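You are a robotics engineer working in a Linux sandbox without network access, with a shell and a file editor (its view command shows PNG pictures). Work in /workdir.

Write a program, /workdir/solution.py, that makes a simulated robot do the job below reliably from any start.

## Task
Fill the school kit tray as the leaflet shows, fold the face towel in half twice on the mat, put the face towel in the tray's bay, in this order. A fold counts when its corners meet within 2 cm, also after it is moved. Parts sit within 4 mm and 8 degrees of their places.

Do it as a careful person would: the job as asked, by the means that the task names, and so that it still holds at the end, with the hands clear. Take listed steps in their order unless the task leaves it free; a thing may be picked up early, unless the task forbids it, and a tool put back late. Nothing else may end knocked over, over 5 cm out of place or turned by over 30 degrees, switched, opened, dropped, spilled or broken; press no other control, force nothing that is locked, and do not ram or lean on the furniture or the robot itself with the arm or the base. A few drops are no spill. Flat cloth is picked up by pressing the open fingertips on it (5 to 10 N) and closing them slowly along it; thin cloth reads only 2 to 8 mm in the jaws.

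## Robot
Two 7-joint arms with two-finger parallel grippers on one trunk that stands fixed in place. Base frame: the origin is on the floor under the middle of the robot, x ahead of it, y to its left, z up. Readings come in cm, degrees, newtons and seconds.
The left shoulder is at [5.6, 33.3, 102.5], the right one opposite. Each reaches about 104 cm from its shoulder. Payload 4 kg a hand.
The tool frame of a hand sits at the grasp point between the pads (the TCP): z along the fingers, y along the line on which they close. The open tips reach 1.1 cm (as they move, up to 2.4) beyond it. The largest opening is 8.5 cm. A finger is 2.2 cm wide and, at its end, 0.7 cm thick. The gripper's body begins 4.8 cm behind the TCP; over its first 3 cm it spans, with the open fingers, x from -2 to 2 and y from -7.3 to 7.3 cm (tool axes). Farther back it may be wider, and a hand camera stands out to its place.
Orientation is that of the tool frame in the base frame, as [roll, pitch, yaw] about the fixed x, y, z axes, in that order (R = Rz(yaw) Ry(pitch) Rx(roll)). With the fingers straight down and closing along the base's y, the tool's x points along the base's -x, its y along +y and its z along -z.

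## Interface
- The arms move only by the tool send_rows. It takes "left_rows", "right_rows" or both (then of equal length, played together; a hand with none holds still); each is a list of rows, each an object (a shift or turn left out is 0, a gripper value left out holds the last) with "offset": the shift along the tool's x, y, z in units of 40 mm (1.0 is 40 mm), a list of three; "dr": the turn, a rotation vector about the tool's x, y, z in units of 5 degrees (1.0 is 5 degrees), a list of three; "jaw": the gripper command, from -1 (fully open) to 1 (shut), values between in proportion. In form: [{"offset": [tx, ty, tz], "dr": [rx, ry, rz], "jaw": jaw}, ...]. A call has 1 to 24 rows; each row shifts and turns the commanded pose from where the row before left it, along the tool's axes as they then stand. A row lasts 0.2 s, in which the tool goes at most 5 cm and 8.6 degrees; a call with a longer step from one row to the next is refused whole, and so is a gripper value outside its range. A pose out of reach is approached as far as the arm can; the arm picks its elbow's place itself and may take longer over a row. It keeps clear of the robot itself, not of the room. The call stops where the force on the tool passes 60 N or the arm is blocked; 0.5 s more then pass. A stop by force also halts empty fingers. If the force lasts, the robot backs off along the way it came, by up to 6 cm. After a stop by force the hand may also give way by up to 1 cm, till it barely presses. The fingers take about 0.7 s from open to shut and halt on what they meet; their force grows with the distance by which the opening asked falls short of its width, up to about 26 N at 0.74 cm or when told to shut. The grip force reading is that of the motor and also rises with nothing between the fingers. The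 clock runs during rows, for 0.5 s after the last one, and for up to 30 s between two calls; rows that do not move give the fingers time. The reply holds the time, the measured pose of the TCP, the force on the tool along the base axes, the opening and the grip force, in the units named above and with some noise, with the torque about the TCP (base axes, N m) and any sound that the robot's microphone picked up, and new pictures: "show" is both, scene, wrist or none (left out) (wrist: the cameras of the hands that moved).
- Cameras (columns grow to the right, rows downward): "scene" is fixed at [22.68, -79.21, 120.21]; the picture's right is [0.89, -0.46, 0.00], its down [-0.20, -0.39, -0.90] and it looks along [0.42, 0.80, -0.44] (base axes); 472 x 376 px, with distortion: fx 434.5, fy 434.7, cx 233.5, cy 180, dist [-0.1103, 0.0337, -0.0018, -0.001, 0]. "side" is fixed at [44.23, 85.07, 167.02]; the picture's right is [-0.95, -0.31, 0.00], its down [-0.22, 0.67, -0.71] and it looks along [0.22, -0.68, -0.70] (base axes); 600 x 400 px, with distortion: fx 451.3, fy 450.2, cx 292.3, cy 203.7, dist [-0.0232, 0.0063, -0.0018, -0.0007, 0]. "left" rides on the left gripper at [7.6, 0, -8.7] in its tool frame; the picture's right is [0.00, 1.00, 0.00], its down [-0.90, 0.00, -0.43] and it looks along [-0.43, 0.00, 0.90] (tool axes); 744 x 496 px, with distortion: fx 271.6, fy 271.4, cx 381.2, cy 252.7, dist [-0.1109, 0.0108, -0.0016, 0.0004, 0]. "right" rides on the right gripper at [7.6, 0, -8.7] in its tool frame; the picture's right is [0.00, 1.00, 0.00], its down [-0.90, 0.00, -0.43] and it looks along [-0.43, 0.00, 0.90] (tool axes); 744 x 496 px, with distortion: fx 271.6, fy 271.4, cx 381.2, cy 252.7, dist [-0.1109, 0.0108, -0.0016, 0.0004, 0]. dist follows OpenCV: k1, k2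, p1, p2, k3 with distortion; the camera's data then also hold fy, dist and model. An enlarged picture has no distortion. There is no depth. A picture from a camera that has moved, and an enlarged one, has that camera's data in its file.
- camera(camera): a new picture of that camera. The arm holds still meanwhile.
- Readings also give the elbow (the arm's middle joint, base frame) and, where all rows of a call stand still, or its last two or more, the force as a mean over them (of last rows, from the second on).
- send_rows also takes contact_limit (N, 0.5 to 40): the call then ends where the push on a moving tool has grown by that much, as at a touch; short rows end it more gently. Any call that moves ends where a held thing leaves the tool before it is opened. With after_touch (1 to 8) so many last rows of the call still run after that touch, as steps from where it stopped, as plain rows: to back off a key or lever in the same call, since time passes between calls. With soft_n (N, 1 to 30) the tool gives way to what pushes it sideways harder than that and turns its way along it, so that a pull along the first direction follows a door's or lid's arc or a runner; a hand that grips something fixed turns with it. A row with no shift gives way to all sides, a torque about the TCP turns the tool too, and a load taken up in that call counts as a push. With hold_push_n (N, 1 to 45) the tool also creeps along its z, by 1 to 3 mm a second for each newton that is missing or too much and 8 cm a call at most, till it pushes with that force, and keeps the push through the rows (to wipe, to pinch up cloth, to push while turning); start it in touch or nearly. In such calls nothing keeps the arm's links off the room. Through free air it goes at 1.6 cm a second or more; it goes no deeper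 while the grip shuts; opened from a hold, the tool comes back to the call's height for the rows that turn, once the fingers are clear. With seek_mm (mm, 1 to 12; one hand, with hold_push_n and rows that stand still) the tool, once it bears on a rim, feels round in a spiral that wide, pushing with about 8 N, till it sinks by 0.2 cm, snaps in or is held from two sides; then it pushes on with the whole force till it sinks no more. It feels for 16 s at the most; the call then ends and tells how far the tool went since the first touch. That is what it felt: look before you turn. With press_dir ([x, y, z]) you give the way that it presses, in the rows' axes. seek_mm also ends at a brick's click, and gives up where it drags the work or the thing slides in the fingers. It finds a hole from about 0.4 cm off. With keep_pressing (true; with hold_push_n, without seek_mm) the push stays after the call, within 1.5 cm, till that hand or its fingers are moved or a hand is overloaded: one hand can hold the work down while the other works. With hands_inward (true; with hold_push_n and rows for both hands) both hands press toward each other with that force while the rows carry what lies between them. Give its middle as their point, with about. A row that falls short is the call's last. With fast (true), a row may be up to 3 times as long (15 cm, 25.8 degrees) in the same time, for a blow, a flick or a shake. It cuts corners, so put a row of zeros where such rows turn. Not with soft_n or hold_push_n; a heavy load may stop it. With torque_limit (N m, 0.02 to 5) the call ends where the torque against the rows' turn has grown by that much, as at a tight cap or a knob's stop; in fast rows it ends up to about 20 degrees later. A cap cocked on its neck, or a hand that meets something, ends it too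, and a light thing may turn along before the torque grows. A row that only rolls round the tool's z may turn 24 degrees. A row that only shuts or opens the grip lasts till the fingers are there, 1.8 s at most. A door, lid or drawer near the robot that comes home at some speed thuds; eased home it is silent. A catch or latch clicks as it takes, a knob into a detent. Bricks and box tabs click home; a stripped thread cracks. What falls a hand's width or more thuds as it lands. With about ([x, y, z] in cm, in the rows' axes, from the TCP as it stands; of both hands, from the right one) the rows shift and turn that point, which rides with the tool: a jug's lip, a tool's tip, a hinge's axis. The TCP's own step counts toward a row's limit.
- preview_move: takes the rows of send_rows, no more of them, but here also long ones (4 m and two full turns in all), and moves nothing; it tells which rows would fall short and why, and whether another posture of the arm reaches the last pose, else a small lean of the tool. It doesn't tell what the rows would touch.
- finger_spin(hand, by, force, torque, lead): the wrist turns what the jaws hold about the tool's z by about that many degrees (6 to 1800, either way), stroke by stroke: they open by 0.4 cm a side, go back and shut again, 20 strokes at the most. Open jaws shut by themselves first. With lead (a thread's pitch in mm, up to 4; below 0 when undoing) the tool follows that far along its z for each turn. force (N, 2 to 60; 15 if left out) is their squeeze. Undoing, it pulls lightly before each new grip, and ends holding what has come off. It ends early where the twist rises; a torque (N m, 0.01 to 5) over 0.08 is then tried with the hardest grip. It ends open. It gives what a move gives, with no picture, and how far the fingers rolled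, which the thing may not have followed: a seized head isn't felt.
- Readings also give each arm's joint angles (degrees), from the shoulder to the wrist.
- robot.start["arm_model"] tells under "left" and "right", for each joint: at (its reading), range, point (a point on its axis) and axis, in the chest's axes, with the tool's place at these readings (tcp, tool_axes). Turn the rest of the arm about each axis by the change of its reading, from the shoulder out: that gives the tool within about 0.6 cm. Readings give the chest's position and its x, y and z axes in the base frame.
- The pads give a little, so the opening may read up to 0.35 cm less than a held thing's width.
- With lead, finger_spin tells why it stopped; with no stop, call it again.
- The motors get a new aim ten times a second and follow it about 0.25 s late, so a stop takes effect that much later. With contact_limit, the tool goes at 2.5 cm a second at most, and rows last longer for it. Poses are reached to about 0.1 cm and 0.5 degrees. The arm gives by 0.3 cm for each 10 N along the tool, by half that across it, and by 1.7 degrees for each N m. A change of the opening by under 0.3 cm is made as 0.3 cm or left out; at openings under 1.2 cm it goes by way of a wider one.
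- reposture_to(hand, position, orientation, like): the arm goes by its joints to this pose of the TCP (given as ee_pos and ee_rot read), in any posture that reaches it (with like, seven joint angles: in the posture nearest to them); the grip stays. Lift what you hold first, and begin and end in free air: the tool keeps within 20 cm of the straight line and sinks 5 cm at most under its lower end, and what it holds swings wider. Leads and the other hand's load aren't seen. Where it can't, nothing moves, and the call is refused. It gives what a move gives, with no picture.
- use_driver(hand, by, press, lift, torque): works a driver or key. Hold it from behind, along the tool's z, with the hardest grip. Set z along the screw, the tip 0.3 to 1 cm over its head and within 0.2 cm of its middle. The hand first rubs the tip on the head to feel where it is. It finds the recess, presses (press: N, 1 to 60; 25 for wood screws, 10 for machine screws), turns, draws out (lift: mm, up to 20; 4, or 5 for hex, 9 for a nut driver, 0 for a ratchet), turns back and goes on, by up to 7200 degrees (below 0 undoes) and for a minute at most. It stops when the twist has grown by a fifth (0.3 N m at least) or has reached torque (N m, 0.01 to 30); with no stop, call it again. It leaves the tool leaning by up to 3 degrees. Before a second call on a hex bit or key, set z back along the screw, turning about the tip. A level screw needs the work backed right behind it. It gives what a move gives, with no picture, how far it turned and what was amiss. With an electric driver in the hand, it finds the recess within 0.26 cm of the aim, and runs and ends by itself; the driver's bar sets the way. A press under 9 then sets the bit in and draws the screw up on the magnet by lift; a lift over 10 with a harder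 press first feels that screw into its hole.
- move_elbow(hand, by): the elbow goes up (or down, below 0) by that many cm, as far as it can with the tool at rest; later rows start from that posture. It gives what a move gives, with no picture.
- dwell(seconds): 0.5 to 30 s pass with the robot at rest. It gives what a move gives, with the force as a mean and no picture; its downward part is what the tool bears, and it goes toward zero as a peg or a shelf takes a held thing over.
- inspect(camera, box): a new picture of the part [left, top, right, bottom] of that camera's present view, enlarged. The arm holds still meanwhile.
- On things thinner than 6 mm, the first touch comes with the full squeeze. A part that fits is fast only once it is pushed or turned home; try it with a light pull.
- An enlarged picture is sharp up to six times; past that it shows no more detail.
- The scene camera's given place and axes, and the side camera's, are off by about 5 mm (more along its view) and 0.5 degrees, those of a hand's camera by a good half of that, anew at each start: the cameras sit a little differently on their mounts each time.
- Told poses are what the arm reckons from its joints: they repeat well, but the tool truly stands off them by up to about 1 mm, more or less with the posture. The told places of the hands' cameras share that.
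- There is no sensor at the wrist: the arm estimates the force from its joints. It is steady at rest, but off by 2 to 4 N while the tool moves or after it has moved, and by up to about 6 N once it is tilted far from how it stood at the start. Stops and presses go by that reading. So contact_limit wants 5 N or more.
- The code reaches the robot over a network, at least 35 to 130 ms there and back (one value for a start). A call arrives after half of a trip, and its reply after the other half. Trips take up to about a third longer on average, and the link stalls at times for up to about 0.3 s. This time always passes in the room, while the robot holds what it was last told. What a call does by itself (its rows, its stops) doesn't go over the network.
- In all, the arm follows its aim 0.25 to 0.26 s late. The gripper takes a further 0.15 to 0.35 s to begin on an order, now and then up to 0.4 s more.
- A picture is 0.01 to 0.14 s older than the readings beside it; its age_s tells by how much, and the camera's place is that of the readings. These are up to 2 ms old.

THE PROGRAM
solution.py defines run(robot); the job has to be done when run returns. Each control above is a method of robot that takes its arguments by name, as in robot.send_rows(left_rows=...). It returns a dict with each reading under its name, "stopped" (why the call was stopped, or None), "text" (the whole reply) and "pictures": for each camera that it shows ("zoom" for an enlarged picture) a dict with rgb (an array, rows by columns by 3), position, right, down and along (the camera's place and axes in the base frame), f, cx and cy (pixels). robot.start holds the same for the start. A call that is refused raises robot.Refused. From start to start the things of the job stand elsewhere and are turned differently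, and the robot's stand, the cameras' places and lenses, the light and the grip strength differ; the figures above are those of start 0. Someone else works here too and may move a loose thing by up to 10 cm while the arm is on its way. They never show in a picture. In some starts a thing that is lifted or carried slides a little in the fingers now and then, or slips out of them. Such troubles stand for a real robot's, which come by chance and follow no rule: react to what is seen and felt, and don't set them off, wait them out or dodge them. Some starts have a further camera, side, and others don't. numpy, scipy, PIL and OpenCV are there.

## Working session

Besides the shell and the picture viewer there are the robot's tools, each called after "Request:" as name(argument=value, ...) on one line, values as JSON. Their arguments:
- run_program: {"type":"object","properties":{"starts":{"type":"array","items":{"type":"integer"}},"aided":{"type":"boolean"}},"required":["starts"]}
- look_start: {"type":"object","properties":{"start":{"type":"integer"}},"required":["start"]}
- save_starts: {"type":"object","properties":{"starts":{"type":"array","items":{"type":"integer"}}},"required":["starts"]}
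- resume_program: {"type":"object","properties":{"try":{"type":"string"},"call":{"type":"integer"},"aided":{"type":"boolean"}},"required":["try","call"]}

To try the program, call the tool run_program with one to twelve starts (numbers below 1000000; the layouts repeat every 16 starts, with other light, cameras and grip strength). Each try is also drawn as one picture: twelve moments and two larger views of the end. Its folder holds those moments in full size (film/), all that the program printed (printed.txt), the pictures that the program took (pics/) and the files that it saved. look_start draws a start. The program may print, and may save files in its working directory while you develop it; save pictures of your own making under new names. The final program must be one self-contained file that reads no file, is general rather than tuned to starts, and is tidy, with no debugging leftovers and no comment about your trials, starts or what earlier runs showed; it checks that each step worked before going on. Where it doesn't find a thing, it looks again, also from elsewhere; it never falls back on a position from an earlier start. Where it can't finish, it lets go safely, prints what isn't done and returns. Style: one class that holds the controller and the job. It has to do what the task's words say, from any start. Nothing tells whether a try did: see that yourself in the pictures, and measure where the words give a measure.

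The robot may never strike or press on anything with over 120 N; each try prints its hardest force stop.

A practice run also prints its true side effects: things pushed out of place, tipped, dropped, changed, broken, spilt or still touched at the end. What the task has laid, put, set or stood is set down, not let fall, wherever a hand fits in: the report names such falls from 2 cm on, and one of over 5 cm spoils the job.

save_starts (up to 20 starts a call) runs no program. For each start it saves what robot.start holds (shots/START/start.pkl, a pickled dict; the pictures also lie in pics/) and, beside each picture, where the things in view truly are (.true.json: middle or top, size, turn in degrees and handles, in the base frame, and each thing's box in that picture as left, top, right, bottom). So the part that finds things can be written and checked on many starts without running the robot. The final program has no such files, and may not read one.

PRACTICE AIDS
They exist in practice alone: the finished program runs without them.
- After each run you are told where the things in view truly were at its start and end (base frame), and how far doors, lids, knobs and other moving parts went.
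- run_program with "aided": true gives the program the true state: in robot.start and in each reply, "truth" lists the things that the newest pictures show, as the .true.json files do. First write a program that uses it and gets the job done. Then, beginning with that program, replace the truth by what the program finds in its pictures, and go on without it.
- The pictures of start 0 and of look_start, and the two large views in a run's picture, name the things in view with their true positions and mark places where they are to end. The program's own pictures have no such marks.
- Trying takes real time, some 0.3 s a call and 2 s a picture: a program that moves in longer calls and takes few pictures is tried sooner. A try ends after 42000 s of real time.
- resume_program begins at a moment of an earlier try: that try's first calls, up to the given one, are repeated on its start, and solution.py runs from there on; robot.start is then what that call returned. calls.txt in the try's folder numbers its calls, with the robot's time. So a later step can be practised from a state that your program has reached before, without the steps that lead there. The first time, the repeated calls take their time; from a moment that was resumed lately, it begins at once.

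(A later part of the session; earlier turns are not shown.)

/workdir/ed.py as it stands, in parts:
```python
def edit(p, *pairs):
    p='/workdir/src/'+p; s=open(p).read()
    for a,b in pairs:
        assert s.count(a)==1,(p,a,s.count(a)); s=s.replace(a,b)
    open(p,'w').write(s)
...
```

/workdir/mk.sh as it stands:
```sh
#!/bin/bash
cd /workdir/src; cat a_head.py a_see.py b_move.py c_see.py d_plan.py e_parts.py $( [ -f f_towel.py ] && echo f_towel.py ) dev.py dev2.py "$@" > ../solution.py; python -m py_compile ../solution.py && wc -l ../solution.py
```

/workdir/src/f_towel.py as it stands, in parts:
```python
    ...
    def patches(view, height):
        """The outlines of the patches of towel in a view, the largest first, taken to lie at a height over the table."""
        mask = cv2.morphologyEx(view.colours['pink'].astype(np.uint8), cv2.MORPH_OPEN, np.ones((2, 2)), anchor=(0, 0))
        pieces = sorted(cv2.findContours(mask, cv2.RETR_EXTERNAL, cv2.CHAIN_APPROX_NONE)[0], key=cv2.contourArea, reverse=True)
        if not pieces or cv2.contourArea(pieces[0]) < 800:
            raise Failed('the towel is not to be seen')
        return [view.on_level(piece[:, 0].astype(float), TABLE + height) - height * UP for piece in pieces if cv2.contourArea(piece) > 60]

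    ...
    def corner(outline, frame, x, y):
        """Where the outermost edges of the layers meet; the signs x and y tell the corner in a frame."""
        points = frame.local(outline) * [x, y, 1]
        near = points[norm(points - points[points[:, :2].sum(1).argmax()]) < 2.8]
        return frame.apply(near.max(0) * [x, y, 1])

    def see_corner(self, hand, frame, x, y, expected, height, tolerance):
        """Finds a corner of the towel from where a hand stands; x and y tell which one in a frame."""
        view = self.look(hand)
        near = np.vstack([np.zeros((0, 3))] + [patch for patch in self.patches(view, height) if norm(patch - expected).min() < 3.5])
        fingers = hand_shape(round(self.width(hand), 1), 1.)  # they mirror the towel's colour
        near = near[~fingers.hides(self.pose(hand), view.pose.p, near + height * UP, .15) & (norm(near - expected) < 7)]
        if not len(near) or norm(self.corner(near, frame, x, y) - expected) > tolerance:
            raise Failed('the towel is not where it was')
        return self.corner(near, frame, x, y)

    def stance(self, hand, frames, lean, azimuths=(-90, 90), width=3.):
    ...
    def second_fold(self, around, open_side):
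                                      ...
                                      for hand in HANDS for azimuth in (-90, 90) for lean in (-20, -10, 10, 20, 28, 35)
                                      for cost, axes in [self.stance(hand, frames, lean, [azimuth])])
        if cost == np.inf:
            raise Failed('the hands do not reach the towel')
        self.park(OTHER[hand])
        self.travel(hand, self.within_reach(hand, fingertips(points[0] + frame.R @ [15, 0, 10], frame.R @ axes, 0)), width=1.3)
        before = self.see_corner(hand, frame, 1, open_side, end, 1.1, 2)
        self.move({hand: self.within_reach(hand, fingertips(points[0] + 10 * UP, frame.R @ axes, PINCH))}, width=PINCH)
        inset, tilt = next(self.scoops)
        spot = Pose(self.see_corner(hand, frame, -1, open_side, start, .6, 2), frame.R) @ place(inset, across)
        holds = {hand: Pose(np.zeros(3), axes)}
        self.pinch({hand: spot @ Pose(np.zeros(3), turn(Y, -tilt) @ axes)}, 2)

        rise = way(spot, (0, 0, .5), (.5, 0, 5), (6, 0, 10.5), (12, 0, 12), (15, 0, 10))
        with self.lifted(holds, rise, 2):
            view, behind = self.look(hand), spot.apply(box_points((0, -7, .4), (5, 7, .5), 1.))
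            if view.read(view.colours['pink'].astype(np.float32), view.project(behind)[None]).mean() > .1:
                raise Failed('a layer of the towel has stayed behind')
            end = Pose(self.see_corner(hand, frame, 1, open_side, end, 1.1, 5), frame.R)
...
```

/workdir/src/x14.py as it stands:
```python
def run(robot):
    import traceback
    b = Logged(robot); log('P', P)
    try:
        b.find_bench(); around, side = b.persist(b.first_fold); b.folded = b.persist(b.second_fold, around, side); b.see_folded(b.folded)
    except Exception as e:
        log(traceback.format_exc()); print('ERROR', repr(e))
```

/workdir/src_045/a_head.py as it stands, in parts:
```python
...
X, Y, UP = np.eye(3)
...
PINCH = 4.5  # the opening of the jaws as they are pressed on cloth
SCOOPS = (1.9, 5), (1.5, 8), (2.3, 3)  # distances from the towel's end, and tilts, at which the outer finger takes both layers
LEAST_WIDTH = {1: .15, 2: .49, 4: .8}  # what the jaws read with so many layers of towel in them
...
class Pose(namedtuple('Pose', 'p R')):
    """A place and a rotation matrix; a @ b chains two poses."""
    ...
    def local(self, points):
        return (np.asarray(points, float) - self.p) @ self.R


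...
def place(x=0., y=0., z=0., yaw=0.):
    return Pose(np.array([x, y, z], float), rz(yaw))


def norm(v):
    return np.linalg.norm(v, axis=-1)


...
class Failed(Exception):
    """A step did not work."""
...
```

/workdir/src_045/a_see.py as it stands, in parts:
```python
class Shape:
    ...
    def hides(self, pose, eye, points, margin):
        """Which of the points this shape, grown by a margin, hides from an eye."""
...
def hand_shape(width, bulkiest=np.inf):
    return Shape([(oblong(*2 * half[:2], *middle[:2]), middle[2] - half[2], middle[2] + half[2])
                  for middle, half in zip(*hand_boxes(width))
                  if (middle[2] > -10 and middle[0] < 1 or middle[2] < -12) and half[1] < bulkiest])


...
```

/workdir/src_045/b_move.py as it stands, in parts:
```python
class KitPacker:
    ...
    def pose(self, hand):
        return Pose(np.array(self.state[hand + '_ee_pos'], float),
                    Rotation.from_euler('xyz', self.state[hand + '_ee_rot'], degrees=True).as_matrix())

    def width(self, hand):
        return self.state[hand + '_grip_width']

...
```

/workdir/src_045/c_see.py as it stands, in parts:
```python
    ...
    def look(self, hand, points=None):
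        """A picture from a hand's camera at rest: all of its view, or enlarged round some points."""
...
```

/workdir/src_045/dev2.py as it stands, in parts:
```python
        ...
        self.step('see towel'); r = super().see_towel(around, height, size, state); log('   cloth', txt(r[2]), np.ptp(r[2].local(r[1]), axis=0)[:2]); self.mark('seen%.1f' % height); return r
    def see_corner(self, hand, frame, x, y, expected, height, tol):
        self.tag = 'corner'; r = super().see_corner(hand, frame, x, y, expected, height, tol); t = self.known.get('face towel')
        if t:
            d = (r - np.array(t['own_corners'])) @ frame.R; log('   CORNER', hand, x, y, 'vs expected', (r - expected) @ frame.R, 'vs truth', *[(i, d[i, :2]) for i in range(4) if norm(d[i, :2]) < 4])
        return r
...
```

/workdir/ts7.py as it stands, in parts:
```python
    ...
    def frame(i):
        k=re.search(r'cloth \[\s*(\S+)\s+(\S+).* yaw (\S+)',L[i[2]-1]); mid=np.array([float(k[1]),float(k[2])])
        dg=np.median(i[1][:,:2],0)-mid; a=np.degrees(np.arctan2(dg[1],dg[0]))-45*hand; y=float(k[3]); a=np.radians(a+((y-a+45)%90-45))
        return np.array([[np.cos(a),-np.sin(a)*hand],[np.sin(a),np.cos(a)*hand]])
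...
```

```bash
cd /workdir && cp -r src src_053 && cat ed.py && python - <<'E'
from ed import *
edit('f_towel.py',
('''    def see_corner(self, hand, frame, x, y, expected, height, tolerance):
        """Finds a corner of the towel from where a hand stands; x and y tell which one in a frame."""
        view = self.look(hand)
        near = np.vstack([np.zeros((0, 3))] + [patch for patch in self.patches(view, height) if norm(patch - expected).min() < 3.5])
        fingers = hand_shape(round(self.width(hand), 1), 1.)  # they mirror the towel's colour
        near = near[~fingers.hides(self.pose(hand), view.pose.p, near + height * UP, .15) & (norm(near - expected) < 7)]
        if not len(near) or norm(self.corner(near, frame, x, y) - expected) > tolerance:
            raise Failed('the towel is not where it was')
        return self.corner(near, frame, x, y)
''','''    def see_outline(self, hand, point, height):
        """The outline of the towel that lies round a point, from where a hand stands."""
        view = self.look(hand)
        outline = np.vstack([np.zeros((0, 3))] + [patch for patch in self.patches(view, height) if norm(patch - point).min() < 3.5])
        fingers = hand_shape(round(self.width(hand), 1), 1.)  # they mirror the towel's colour
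        return outline[~fingers.hides(self.pose(hand), view.pose.p, outline + height * UP, .15)]

    def corner_near(self, outline, frame, x, y, expected, tolerance):
        near = outline[norm(outline - expected) < 7]
        if not len(near) or norm(self.corner(near, frame, x, y) - expected) > tolerance:
            raise Failed('the towel is not where it was')
        return self.corner(near, frame, x, y)

    def see_corner(self, hand, frame, x, y, expected, height, tolerance):
        """Finds a corner of the towel from where a hand stands; x and y tell which one in a frame."""
        return self.corner_near(self.see_outline(hand, expected, height), frame, x, y, expected, tolerance)
'''),
('''        inset, tilt = next(self.scoops)
        spot = Pose(self.see_corner(hand, frame, -1, open_side, start, .6, 2), frame.R) @ place(inset, across)
        holds''','''        outline = self.see_outline(hand, start, .6)
        spot = Pose(self.corner_near(outline, frame, -1, open_side, start, 2), frame.R) @ place(0, across)
        inset, tilt = next(self.scoops)
        inset += min((x for x, y, _ in spot.local(outline) if abs(y) < 1.1 and abs(x) < 3), default=0)  # the end need not be straight
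        spot = spot @ place(inset)
        holds'''))
edit('a_head.py',("SCOOPS = (1.9, 5), (1.5, 8), (2.3, 3)","SCOOPS = (1.9, 5), (2.2, 3), (1.6, 6)"))
edit('dev2.py',("    def see_corner(self, hand, frame, x, y, expected, height, tol):","    def see_outline(self, *a): self.tag = 'corner'; return super().see_outline(*a)\n    def see_corner(self, hand, frame, x, y, expected, height, tol):"))
E
./mk.sh x14.py
```

```text
def edit(p, *pairs):
    p='/workdir/src/'+p; s=open(p).read()
    for a,b in pairs:
        assert s.count(a)==1,(p,a,s.count(a)); s=s.replace(a,b)
    open(p,'w').write(s)
def method(p,name,text):
    """replace a method (or top-level function) by text"""
    import re
    p='/workdir/src/'+p; s=open(p).read()
    m=re.search(r'^((?: {4})?)(@\w+[^\n]*\n\1)?def %s\('%name,s,re.M); ind=m[1]
    e=re.compile(r'\n\n+(?=%s\S)'%ind).search(s,m.end())
    end=e.start() if e else len(s.rstrip('\n'))
    new=s[:m.start()]+text.strip('\n')+s[end:] if text.strip() else s[:m.start()].rstrip('\n')+s[end:]
    open(p,'w').write(new)
1917 ../solution.py
```

Request:
run_program(starts=[290,247,258,263,242,249,265,279,281,243,229,282], aided=true)

```text
start 290: the program ran to its end; ended at 118 s after 73 calls; force stops 0; side effects: none; picture: runs/054_start290/film.png
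truly, at the start (base frame, cm): crayon box middle [32.7, 72.0, 77.7], turned 179.0 degrees; yellow squared notebook middle [51.5, 68.9, 80.6], turned -42.0 degrees; eraser middle [28.1, 68.3, 75.8], turned -66.0 degrees; pencil tube middle [36.0, 51.7, 78.0], turned -53.0 degrees; glue stick middle [25.9, 58.4, 77.2], turned -82.0 degrees; highlighter middle [30.2, 62.4, 77.5], turned -19.0 degrees; face towel middle [55.1, 44.1, 73.3], its own corners [[32.9, 43.3, 73.3], [55.1, 22.8, 73.4], [76.1, 44.7, 73.3], [53.8, 64.8, 74.0]], 100% lying open; mat top [57.4, 43.9, 73.0], turned -45.0 degrees; tray's bay top [75.4, 17.4, 73.4], turned -45.0 degrees; notebook stand middle [51.5, 68.9, 74.6], turned -42.0 degrees
truly, at the end (base frame, cm): crayon box middle [32.7, 72.0, 77.7], turned 179.0 degrees; yellow squared notebook middle [51.5, 68.9, 80.6], turned -42.0 degrees; eraser middle [28.1, 68.3, 75.8], turned -66.0 degrees; pencil tube middle [36.0, 51.7, 78.0], turned -53.0 degrees; glue stick middle [25.9, 58.4, 77.2], turned -82.0 degrees; highlighter middle [30.2, 62.4, 77.5], turned -19.0 degrees; face towel middle [64.3, 42.9, 74.2], its own corners [[63.7, 52.5, 75.4], [63.8, 52.8, 74.6], [63.6, 53.1, 74.0], [63.4, 53.2, 73.5]], 27% lying open; mat top [57.4, 43.9, 73.0], turned -45.0 degrees; tray's bay top [75.4, 17.4, 73.4], turned -45.0 degrees; kit tray middle [78.9, 20.9, 74.7], turned -45.0 degrees; notebook stand middle [51.5, 68.9, 74.6], turned -42.0 degrees

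start 247: the program ran to its end; ended at 120 s after 72 calls; force stops 0; side effects: none; picture: runs/054_start247/film.png
truly, at the start (base frame, cm): crayon box middle [37.3, 51.1, 77.7], turned 96.0 degrees; yellow squared notebook middle [45.6, 67.7, 80.6], turned -8.0 degrees; eraser middle [30.1, 75.1, 75.8], turned -47.0 degrees; pencil tube middle [32.7, 61.6, 78.0], turned -121.0 degrees; glue stick middle [24.0, 54.2, 77.2], turned -35.0 degrees; highlighter middle [25.8, 71.3, 77.5], turned -47.0 degrees; face towel middle [58.3, 41.8, 73.3], its own corners [[36.3, 39.0, 73.3], [60.3, 20.6, 73.4], [79.2, 44.4, 73.3], [55.2, 62.7, 73.6]], 100% lying open; mat top [57.4, 43.9, 73.0], turned -45.0 degrees; tray's bay top [75.4, 17.4, 73.4], turned -45.0 degrees; notebook stand middle [45.6, 67.7, 74.6], turned -8.0 degrees
truly, at the end (base frame, cm): crayon box middle [37.3, 51.1, 77.7], turned 96.0 degrees; yellow squared notebook middle [45.6, 67.7, 80.6], turned -8.0 degrees; eraser middle [30.1, 75.1, 75.8], turned -47.0 degrees; pencil tube middle [32.7, 61.6, 78.0], turned -121.0 degrees; glue stick middle [24.0, 54.2, 77.2], turned -35.0 degrees; highlighter middle [25.8, 71.3, 77.5], turned -47.0 degrees; face towel middle [65.1, 43.3, 74.4], its own corners [[64.8, 53.0, 75.5], [64.8, 53.2, 74.7], [63.9, 53.3, 73.9], [63.7, 53.6, 73.3]], 27% lying open; mat top [57.4, 43.9, 73.0], turned -45.0 degrees; tray's bay top [75.4, 17.4, 73.4], turned -45.0 degrees; kit tray middle [78.9, 20.9, 74.7], turned -45.0 degrees; leaflet middle [78.9, 60.8, 86.3], turned -46.0 degrees; notebook stand middle [45.6, 67.7, 74.6], turned -8.0 degrees

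start 258: the program ran to its end; ended at 115 s after 72 calls; force stops 0; side effects: none; picture: runs/054_start258/film.png
truly, at the start (base frame, cm): crayon box middle [32.7, 72.0, 77.7], turned 179.0 degrees; yellow squared notebook middle [51.5, 68.9, 80.6], turned -42.0 degrees; eraser middle [28.1, 68.3, 75.8], turned -66.0 degrees; pencil tube middle [36.0, 51.7, 78.0], turned -53.0 degrees; glue stick middle [25.9, 58.4, 77.2], turned -82.0 degrees; highlighter middle [30.2, 62.4, 77.5], turned -19.0 degrees; face towel middle [55.1, 44.1, 73.3], its own corners [[32.9, 43.3, 73.3], [55.1, 22.8, 73.4], [76.1, 44.7, 73.3], [53.8, 64.8, 74.0]], 100% lying open; mat top [57.4, 43.9, 73.0], turned -45.0 degrees; tray's bay top [75.4, 17.4, 73.4], turned -45.0 degrees; notebook stand middle [51.5, 68.9, 74.6], turned -42.0 degrees
truly, at the end (base frame, cm): crayon box middle [32.7, 72.0, 77.7], turned 179.0 degrees; yellow squared notebook middle [51.5, 68.9, 80.6], turned -42.0 degrees; eraser middle [28.1, 68.3, 75.8], turned -66.0 degrees; pencil tube middle [36.0, 51.7, 78.0], turned -53.0 degrees; glue stick middle [25.9, 58.4, 77.2], turned -82.0 degrees; highlighter middle [30.2, 62.4, 77.5], turned -19.0 degrees; face towel middle [64.5, 43.0, 74.4], its own corners [[63.6, 53.0, 75.3], [63.9, 52.9, 74.6], [63.6, 53.1, 74.0], [63.8, 53.2, 73.4]], 27% lying open; mat top [57.4, 43.9, 73.0], turned -45.0 degrees; tray's bay top [75.4, 17.4, 73.4], turned -45.0 degrees; kit tray middle [78.9, 20.9, 74.7], turned -45.0 degrees; notebook stand middle [51.5, 68.9, 74.6], turned -42.0 degrees; leaflet middle [81.2, 61.7, 86.3], turned -39.0 degrees

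start 263: the program ran to its end; ended at 117 s after 73 calls; force stops 0; side effects: none; picture: runs/054_start263/film.png
truly, at the start (base frame, cm): crayon box middle [37.3, 51.1, 77.7], turned 96.0 degrees; yellow squared notebook middle [45.6, 67.7, 80.6], turned -8.0 degrees; eraser middle [30.1, 75.1, 75.8], turned -47.0 degrees; pencil tube middle [32.7, 61.6, 78.0], turned -121.0 degrees; glue stick middle [24.0, 54.2, 77.2], turned -35.0 degrees; highlighter middle [25.8, 71.3, 77.5], turned -47.0 degrees; face towel middle [58.3, 41.8, 73.3], its own corners [[36.3, 39.0, 73.3], [60.3, 20.6, 73.4], [79.2, 44.4, 73.3], [55.2, 62.7, 73.6]], 100% lying open; mat top [57.4, 43.9, 73.0], turned -45.0 degrees; tray's bay top [75.4, 17.4, 73.4], turned -45.0 degrees; notebook stand middle [45.6, 67.7, 74.6], turned -8.0 degrees
truly, at the end (base frame, cm): crayon box middle [37.3, 51.1, 77.7], turned 96.0 degrees; yellow squared notebook middle [45.6, 67.7, 80.6], turned -8.0 degrees; eraser middle [30.1, 75.1, 75.8], turned -47.0 degrees; pencil tube middle [32.7, 61.6, 78.0], turned -121.0 degrees; glue stick middle [24.0, 54.2, 77.2], turned -35.0 degrees; highlighter middle [25.8, 71.3, 77.5], turned -47.0 degrees; face towel middle [64.8, 43.8, 74.4], its own corners [[63.8, 53.5, 75.5], [63.7, 53.9, 74.7], [63.3, 53.8, 73.9], [63.5, 53.9, 73.3]], 27% lying open; mat top [57.4, 43.9, 73.0], turned -45.0 degrees; tray's bay top [75.4, 17.4, 73.4], turned -45.0 degrees; kit tray middle [78.9, 20.9, 74.7], turned -45.0 degrees; leaflet middle [78.9, 60.8, 86.3], turned -46.0 degrees; notebook stand middle [45.6, 67.7, 74.6], turned -8.0 degrees

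start 242: the program ran to its end; ended at 112 s after 72 calls; force stops 0; side effects: none; picture: runs/054_start242/film.png
truly, at the start (base frame, cm): crayon box middle [32.7, 72.0, 77.7], turned 179.0 degrees; yellow squared notebook middle [51.5, 68.9, 80.6], turned -42.0 degrees; eraser middle [28.1, 68.3, 75.8], turned -66.0 degrees; pencil tube middle [36.0, 51.7, 78.0], turned -53.0 degrees; glue stick middle [25.9, 58.4, 77.2], turned -82.0 degrees; highlighter middle [30.2, 62.4, 77.5], turned -19.0 degrees; face towel middle [55.1, 44.1, 73.3], its own corners [[32.9, 43.3, 73.3], [55.1, 22.8, 73.4], [76.1, 44.7, 73.3], [53.8, 64.8, 74.0]], 100% lying open; mat top [57.4, 43.9, 73.0], turned -45.0 degrees; tray's bay top [75.4, 17.4, 73.4], turned -45.0 degrees; notebook stand middle [51.5, 68.9, 74.6], turned -42.0 degrees; leaflet middle [81.2, 61.7, 86.3], turned -39.0 degrees
truly, at the end (base frame, cm): crayon box middle [32.7, 72.0, 77.7], turned 179.0 degrees; yellow squared notebook middle [51.5, 68.9, 80.6], turned -42.0 degrees; eraser middle [28.1, 68.3, 75.8], turned -66.0 degrees; pencil tube middle [36.0, 51.7, 78.0], turned -53.0 degrees; glue stick middle [25.9, 58.4, 77.2], turned -82.0 degrees; highlighter middle [30.2, 62.4, 77.5], turned -19.0 degrees; face towel middle [64.5, 43.0, 74.4], its own corners [[63.7, 53.0, 75.5], [63.6, 53.2, 74.5], [63.2, 53.2, 73.9], [63.9, 52.8, 73.3]], 26% lying open; mat top [57.4, 43.9, 73.0], turned -45.0 degrees; tray's bay top [75.4, 17.4, 73.4], turned -45.0 degrees; kit tray middle [78.9, 20.9, 74.7], turned -45.0 degrees; notebook stand middle [51.5, 68.9, 74.6], turned -42.0 degrees; leaflet middle [81.2, 61.7, 86.3], turned -39.0 degrees

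start 249: the program ran to its end; ended at 115 s after 73 calls; force stops 0; side effects: none; picture: runs/054_start249/film.png
truly, at the start (base frame, cm): crayon box middle [29.1, 71.6, 77.7], turned -64.0 degrees; yellow squared notebook middle [47.2, 74.9, 80.6], turned -84.0 degrees; eraser middle [25.5, 65.9, 75.8], turned -77.0 degrees; pencil tube middle [42.6, 63.5, 78.0], turned 87.0 degrees; glue stick middle [34.9, 58.6, 77.2], turned -74.0 degrees; highlighter middle [22.2, 62.5, 77.5], turned -50.0 degrees; face towel middle [60.6, 45.9, 73.3], its own corners [[38.5, 44.1, 73.3], [61.5, 24.6, 73.4], [81.6, 47.3, 73.3], [58.6, 66.9, 73.6]], 100% lying open; mat top [57.4, 43.9, 73.0], turned -45.0 degrees; tray's bay top [75.4, 17.4, 73.4], turned -45.0 degrees
truly, at the end (base frame, cm): crayon box middle [29.1, 71.6, 77.7], turned -64.0 degrees; yellow squared notebook middle [47.2, 74.9, 80.6], turned -84.0 degrees; eraser middle [25.5, 65.9, 75.8], turned -77.0 degrees; pencil tube middle [42.6, 63.5, 78.0], turned 87.0 degrees; glue stick middle [34.9, 58.6, 77.2], turned -74.0 degrees; highlighter middle [22.2, 62.5, 77.5], turned -50.0 degrees; face towel middle [66.3, 44.8, 74.3], its own corners [[65.3, 54.6, 75.4], [65.5, 54.9, 74.7], [65.1, 55.0, 74.0], [65.2, 55.0, 73.4]], 27% lying open; mat top [57.4, 43.9, 73.0], turned -45.0 degrees; tray's bay top [75.4, 17.4, 73.4], turned -45.0 degrees; kit tray middle [78.9, 20.9, 74.7], turned -45.0 degrees; leaflet middle [83.9, 60.9, 86.3], turned -47.0 degrees

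start 265: the program ran to its end; ended at 117 s after 74 calls; force stops 0; side effects: none; picture: runs/054_start265/film.png
truly, at the start (base frame, cm): crayon box middle [29.1, 71.6, 77.7], turned -64.0 degrees; yellow squared notebook middle [47.2, 74.9, 80.6], turned -84.0 degrees; eraser middle [25.5, 65.9, 75.8], turned -77.0 degrees; pencil tube middle [42.6, 63.5, 78.0], turned 87.0 degrees; glue stick middle [34.9, 58.6, 77.2], turned -74.0 degrees; highlighter middle [22.2, 62.5, 77.5], turned -50.0 degrees; face towel middle [60.6, 45.9, 73.3], its own corners [[38.5, 44.1, 73.3], [61.5, 24.6, 73.4], [81.6, 47.3, 73.3], [58.6, 66.9, 73.6]], 100% lying open; mat top [57.4, 43.9, 73.0], turned -45.0 degrees; tray's bay top [75.4, 17.4, 73.4], turned -45.0 degrees; notebook stand middle [47.2, 74.9, 74.6], turned -84.0 degrees
truly, at the end (base frame, cm): crayon box middle [29.1, 71.6, 77.7], turned -64.0 degrees; yellow squared notebook middle [47.2, 74.9, 80.6], turned -84.0 degrees; eraser middle [25.5, 65.9, 75.8], turned -77.0 degrees; pencil tube middle [42.6, 63.5, 78.0], turned 87.0 degrees; glue stick middle [34.9, 58.6, 77.2], turned -74.0 degrees; highlighter middle [22.2, 62.5, 77.5], turned -50.0 degrees; face towel middle [66.2, 45.5, 74.3], its own corners [[65.3, 55.5, 75.4], [65.4, 55.8, 74.5], [65.0, 55.6, 73.9], [65.2, 55.4, 73.3]], 26% lying open; mat top [57.4, 43.9, 73.0], turned -45.0 degrees; tray's bay top [75.4, 17.4, 73.4], turned -45.0 degrees; kit tray middle [78.9, 20.9, 74.7], turned -45.0 degrees; leaflet middle [83.9, 60.9, 86.3], turned -47.0 degrees

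start 279: the program ran to its end; ended at 115 s after 73 calls; force stops 0; side effects: none; picture: runs/054_start279/film.png
truly, at the start (base frame, cm): crayon box middle [37.3, 51.1, 77.7], turned 96.0 degrees; yellow squared notebook middle [45.6, 67.7, 80.6], turned -8.0 degrees; eraser middle [30.1, 75.1, 75.8], turned -47.0 degrees; pencil tube middle [32.7, 61.6, 78.0], turned -121.0 degrees; glue stick middle [24.0, 54.2, 77.2], turned -35.0 degrees; highlighter middle [25.8, 71.3, 77.5], turned -47.0 degrees; face towel middle [58.2, 41.9, 73.3], its own corners [[36.3, 39.0, 73.3], [60.3, 20.6, 73.4], [79.2, 44.4, 73.3], [55.2, 62.7, 73.6]], 100% lying open; mat top [57.3, 43.9, 73.0], turned -45.0 degrees; tray's bay top [75.4, 17.4, 73.4], turned -45.0 degrees; notebook stand middle [45.6, 67.7, 74.6], turned -8.0 degrees
truly, at the end (base frame, cm): crayon box middle [37.3, 51.1, 77.7], turned 96.0 degrees; yellow squared notebook middle [45.6, 67.7, 80.6], turned -8.0 degrees; eraser middle [30.1, 75.1, 75.8], turned -47.0 degrees; pencil tube middle [32.7, 61.6, 78.0], turned -121.0 degrees; glue stick middle [24.0, 54.2, 77.2], turned -35.0 degrees; highlighter middle [25.8, 71.3, 77.5], turned -47.0 degrees; face towel middle [64.5, 43.4, 74.2], its own corners [[62.8, 53.0, 75.4], [63.2, 53.4, 74.8], [62.7, 53.5, 74.0], [62.8, 53.7, 73.5]], 27% lying open; mat top [57.3, 43.9, 73.0], turned -45.0 degrees; tray's bay top [75.4, 17.4, 73.4], turned -45.0 degrees; kit tray middle [78.9, 20.9, 74.7], turned -45.0 degrees; leaflet middle [78.9, 60.8, 86.3], turned -46.0 degrees; notebook stand middle [45.6, 67.7, 74.6], turned -8.0 degrees

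start 281: the program ran to its end; ended at 118 s after 72 calls; force stops 0; side effects: none; picture: runs/054_start281/film.png
truly, at the start (base frame, cm): crayon box middle [29.1, 71.6, 77.7], turned -64.0 degrees; yellow squared notebook middle [47.2, 74.9, 80.6], turned -84.0 degrees; eraser middle [25.5, 65.9, 75.8], turned -77.0 degrees; pencil tube middle [42.6, 63.5, 78.0], turned 87.0 degrees; glue stick middle [34.9, 58.6, 77.2], turned -74.0 degrees; highlighter middle [22.2, 62.5, 77.5], turned -50.0 degrees; face towel middle [60.6, 45.9, 73.3], its own corners [[38.5, 44.1, 73.3], [61.5, 24.6, 73.4], [81.6, 47.3, 73.3], [58.6, 66.9, 73.6]], 100% lying open; mat top [57.4, 43.9, 73.0], turned -45.0 degrees; tray's bay top [75.4, 17.4, 73.4], turned -45.0 degrees; notebook stand middle [47.2, 74.9, 74.6], turned -84.0 degrees
truly, at the end (base frame, cm): crayon box middle [29.1, 71.6, 77.7], turned -64.0 degrees; yellow squared notebook middle [47.2, 74.9, 80.6], turned -84.0 degrees; eraser middle [25.5, 65.9, 75.8], turned -77.0 degrees; pencil tube middle [42.6, 63.5, 78.0], turned 87.0 degrees; glue stick middle [34.9, 58.6, 77.2], turned -74.0 degrees; highlighter middle [22.2, 62.5, 77.5], turned -50.0 degrees; face towel middle [65.7, 44.3, 74.2], its own corners [[64.0, 54.0, 75.3], [65.2, 54.6, 74.7], [64.6, 54.4, 74.0], [64.7, 54.4, 73.4]], 28% lying open; mat top [57.4, 43.9, 73.0], turned -45.0 degrees; tray's bay top [75.4, 17.4, 73.4], turned -45.0 degrees; kit tray middle [78.9, 20.9, 74.7], turned -45.0 degrees

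start 243: the program ran to its end; ended at 126 s after 73 calls; force stops 0; side effects: none; picture: runs/054_start243/film.png
truly, at the start (base frame, cm): crayon box middle [65.9, 22.9, 77.7], turned -142.0 degrees; yellow squared notebook middle [84.7, 19.8, 80.6], turned -121.0 degrees; eraser middle [76.1, 23.3, 75.8], turned -97.0 degrees; pencil tube middle [64.7, 15.3, 78.0], turned -20.0 degrees; glue stick middle [67.1, 31.4, 77.2], turned -101.0 degrees; highlighter middle [55.4, 26.0, 77.5], turned -110.0 degrees; face towel middle [72.0, -6.9, 73.3], its own corners [[58.3, 10.6, 73.3], [54.7, -19.4, 73.4], [84.8, -23.7, 73.3], [88.4, 6.3, 73.6]], 100% lying open; mat top [71.6, -4.5, 73.0], turned -90.0 degrees; tray's bay top [65.6, -36.0, 73.4], turned -90.0 degrees; kit tray middle [70.6, -36.0, 74.7], turned -90.0 degrees; tall riser middle [18.0, 80.5, 79.0], turned 0.0 degrees; purple notebook pack middle [17.5, 88.5, 83.9], turned 0.0 degrees
truly, at the end (base frame, cm): crayon box middle [65.9, 22.9, 77.7], turned -142.0 degrees; yellow squared notebook middle [84.7, 19.8, 80.6], turned -121.0 degrees; eraser middle [76.1, 23.3, 75.8], turned -97.0 degrees; pencil tube middle [64.7, 15.3, 78.0], turned -20.0 degrees; glue stick middle [67.1, 31.4, 77.2], turned -101.0 degrees; highlighter middle [55.4, 26.0, 77.5], turned -110.0 degrees; face towel middle [65.8, -0.5, 74.2], its own corners [[74.0, 5.8, 73.9], [74.1, 5.3, 74.5], [73.8, 4.8, 75.6], [73.7, 5.8, 73.3]], 27% lying open; mat top [71.6, -4.5, 73.0], turned -90.0 degrees; tray's bay top [65.6, -36.0, 73.4], turned -90.0 degrees; tall riser middle [18.0, 80.5, 79.0], turned 0.0 degrees
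truly, parts that move: left steel cupboard door turns from 0 (shut) to 105 (open) degrees: 0 at the start, 0 to 0 on the way, 0 at the end

start 229: the program ran to its end; ended at 112 s after 72 calls; force stops 0; side effects: none; picture: runs/054_start229/film.png
truly, at the start (base frame, cm): crayon box middle [75.2, 49.1, 77.7], turned -162.0 degrees; yellow squared notebook middle [70.4, 36.2, 80.6], turned -109.0 degrees; eraser middle [61.9, 45.5, 75.8], turned -98.0 degrees; pencil tube middle [59.9, 54.2, 78.0], turned 66.0 degrees; glue stick middle [66.1, 44.6, 77.2], turned -92.0 degrees; highlighter middle [69.6, 49.3, 77.5], turned -86.0 degrees; face towel middle [71.3, 8.2, 73.3], its own corners [[55.7, 24.0, 73.3], [55.6, -6.3, 73.4], [86.0, -6.9, 73.3], [86.0, 23.3, 73.6]], 100% lying open; mat top [71.6, 10.5, 73.0], turned -90.0 degrees; tray's bay top [65.6, -21.0, 73.4], turned -90.0 degrees; notebook stand middle [70.4, 36.2, 74.6], turned -109.0 degrees; kit tray middle [70.6, -21.0, 74.7], turned -90.0 degrees
truly, at the end (base frame, cm): crayon box middle [75.2, 49.1, 77.7], turned -162.0 degrees; yellow squared notebook middle [70.4, 36.2, 80.6], turned -109.0 degrees; eraser middle [61.9, 45.5, 75.8], turned -98.0 degrees; pencil tube middle [59.9, 54.2, 78.0], turned 66.0 degrees; glue stick middle [66.1, 44.6, 77.2], turned -92.0 degrees; highlighter middle [69.6, 49.3, 77.5], turned -86.0 degrees; face towel middle [65.3, 13.6, 74.3], its own corners [[72.7, 21.0, 74.0], [72.7, 20.8, 74.7], [72.6, 19.9, 75.6], [72.5, 20.7, 73.4]], 27% lying open; mat top [71.6, 10.5, 73.0], turned -90.0 degrees; tray's bay top [65.6, -21.0, 73.4], turned -90.0 degrees; left steel cupboard door middle [70.7, -68.8, 92.0], turned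 to 0.0 degrees (shut 0.0, open 105.0); notebook stand middle [70.4, 36.2, 74.6], turned -109.0 degrees
truly, parts that move: left steel cupboard door turns from 0 (shut) to 105 (open) degrees: 0 at the start, 0 to 0 on the way, 0 at the end

start 282: the program ran to its end; ended at 117 s after 73 calls; force stops 0; side effects: none; picture: runs/054_start282/film.png
truly, at the start (base frame, cm): crayon box middle [61.7, 32.2, 77.7], turned -85.0 degrees; yellow squared notebook middle [77.4, 20.4, 80.6], turned -113.0 degrees; eraser middle [71.9, 36.0, 75.8], turned -119.0 degrees; pencil tube middle [66.2, 23.7, 78.0], turned -22.0 degrees; glue stick middle [55.7, 17.4, 77.2], turned -90.0 degrees; highlighter middle [67.0, 36.2, 77.5], turned -79.0 degrees; face towel middle [70.7, -7.5, 73.3], its own corners [[56.2, 9.3, 73.3], [54.0, -20.9, 73.4], [84.3, -23.6, 73.3], [86.4, 6.5, 73.6]], 100% lying open; mat top [71.6, -4.5, 73.0], turned -90.0 degrees; tray's bay top [65.6, -36.0, 73.4], turned -90.0 degrees; notebook stand middle [77.4, 20.4, 74.6], turned -113.0 degrees; kit tray middle [70.6, -36.0, 74.7], turned -90.0 degrees
truly, at the end (base frame, cm): crayon box middle [61.7, 32.2, 77.7], turned -85.0 degrees; yellow squared notebook middle [77.4, 20.4, 80.6], turned -113.0 degrees; eraser middle [71.9, 36.0, 75.8], turned -119.0 degrees; pencil tube middle [66.2, 23.7, 78.0], turned -22.0 degrees; glue stick middle [55.7, 17.4, 77.2], turned -90.0 degrees; highlighter middle [67.0, 36.2, 77.5], turned -79.0 degrees; face towel middle [65.2, -1.0, 74.3], its own corners [[73.3, 5.9, 73.9], [73.0, 4.9, 74.5], [73.3, 4.7, 75.5], [73.0, 5.5, 73.4]], 27% lying open; mat top [71.6, -4.5, 73.0], turned -90.0 degrees; tray's bay top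 [65.6, -36.0, 73.4], turned -90.0 degrees; notebook stand middle [77.4, 20.4, 74.6], turned -113.0 degrees; tall riser middle [18.0, 80.5, 79.0], turned 0.0 degrees
truly, parts that move: left steel cupboard door turns from 0 (shut) to 105 (open) degrees: 0 at the start, 0 to 0 on the way, 0 at the end
```

```bash
cd /workdir; python ts9.py 054 | sed -e 's/drift \[[^]]*\] //' -e 's/moved c1 \[[^]]*\] //' -e 's/tilt.lean//'; python ts4.py 054 | cut -d'|' -f1,2
```

```text
054 229 h-1 L c1 0.1 c2 1.8 z3.11  [ 5.1 10.2] c2 [-1.2 -1.4  0.5] far -1.6 z1 1.1 w 0.72 22.2 0.68 
054 242 h+1 L c1 1.0 c2 2.8 z2.88  [ 4.8  9.8] c2 [-0.3 -1.5  1.4] far -1.5 z1 1.7 w 0.8 24.6 0.68 
054 243 h-1 R c1 -0.1 c2 1.9 z2.98  [ 5.3 10.5] c2 [-1.1 -1.3  0.5] far -1.5 z1 1.5 w 0.78 18.8 0.71 
054 247 h+1 L c1 0.8 c2 2.7 z2.92  [ 5.3  9.6] c2 [-0.3 -1.7  1.7] far -1.6 z1 1.8 w 0.76 20.7 0.68 
054 249 h+1 L c1 1.1 c2 2.8 z2.86  [ 5.4  9.6] c2 [-0.4 -1.6  0.8] far -1.3 z1 1.8 w 1.19 18.4 1.16 
054 258 h+1 L c1 1.0 c2 2.9 z2.94  [ 5.8  9.8] c2 [-0.1 -1.7  1.7] far -1.4 z1 1.8 w 0.75 32.6 0.65 
054 263 h+1 L c1 0.9 c2 2.9 z2.92  [ 5.5  9.8] c2 [-0.2 -1.6  1.5] far -1.6 z1 1.8 w 0.7 31.4 0.64 
054 265 h+1 L c1 1.1 c2 2.8 z2.98  [ 5.6  9.8] c2 [-0.3 -1.6  1.3] far -1.4 z1 1.7 w 0.76 30.3 0.65 
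054 279 h+1 L c1 1.0 c2 2.9 z2.94  [ 5.3  9.9] c2 [ 0.3 -1.0  0.9] far -1.4 z1 1.7 w 0.88 36.0 0.77 
054 281 h+1 L c1 1.1 c2 2.8 z2.96  [ 5.6  9.7] c2 [-0.2 -1.7  1.4] far -1.5 z1 1.8 w 0.84 42.9 0.72 
054 282 h-1 R c1 -0.2 c2 1.7 z3.03  [ 5.3 10.2] c2 [-1.2 -1.3  0.3] far -1.6 z1 1.4 w 0.72 36.7 0.64 
054 290 h+1 L c1 1.0 c2 2.7 z2.92  [ 5.7  9.3] c2 [-0.4 -1.7  1.3] far -1.5 z1 1.7 w 0.8 21.2 0.68 
054 229 L5  f1 [ 0.4  0.2][ 1.7  0.3] n1 | f2 [ 0.3  0.2][ 0.1  0.2][-0.8  0.1] 1.1 
054 242 L2  f1 [-0.1  0.7][ 1.8  0.1] n1 | f2 [-0.1  0.8][ 0.1  0.5][ 0.0  0.3] 0.8 
054 243 L3  f1 [ 0.0  0.2][ 2.1  0.4] n1 | f2 [ 0.0  0.3][-0.4  0.5][-1.0  0.2] 1.0 
054 247 L7  f1 [-0.1 -0.3][ 1.9 -0.2] n1 | f2 [-0.1 -0.3][ 0.3 -1.1][ 0.2 -1.2] 1.3 
054 249 L9  f1 [-0.1 -0.1][ 1.7  0.1] n1 | f2 [-0.1  0.1][ 0.1 -0.3][-0.3 -0.3] 0.4 
054 258 L2  f1 [-0.1  0.0][ 1.9 -0.3] n1 | f2 [-0.2  0.1][-0.2 -0.3][-0.3  0.0] 0.4 
054 263 L7  f1 [-0.3  0.0][ 1.9  0.1] n1 | f2 [-0.2  0.1][ 0.1 -0.2][-0.2 -0.5] 0.6 
054 265 L9  f1 [-0.1  0.2][ 1.7  0.2] n1 | f2 [ 0.0  0.3][ 0.4  0.1][ 0.1 -0.0] 0.4 
054 279 L7  f1 [-0.2 -0.2][ 1.9 -0.0] n1 | f2 [-0.2 -0.0][-0.0 -0.5][-0.6 -0.4] 0.7 
054 281 L9  f1 [-0.2 -0.1][ 1.7 -0.4] n1 | f2 [-0.1  0.1][ 0.5 -0.3][-0.8  0.3] 1.3 
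054 282 L10 f1 [ 0.5  0.2][ 1.9 -0.1] n1 | f2 [ 0.4  0.3][-0.6  0.1][-0.8  0.4] 1.2 
054 290 L2  f1 [ 0.1 -0.3][ 1.8  0.1] n1 | f2 [ 0.1 -0.2][-0.0 -0.6][-0.3 -0.7] 0.8 
hand -1 3 median [ 0.3  0.3 -0.4  0.2 -0.8  0.2  0.3  0.3 -0.4  0.2 -0.8  0.2] sd [ 0.2  0.0  0.3  0.2  0.1  0.1  0.2  0.0  0.3  0.2  0.1  0.1]
hand 1 9 median [-0.1  0.1  0.1 -0.3 -0.3 -0.3 -0.1  0.1  0.1 -0.3 -0.3 -0.3] sd [ 0.1  0.3  0.2  0.4  0.3  0.5  0.1  0.3  0.2  0.4  0.3  0.5]
```

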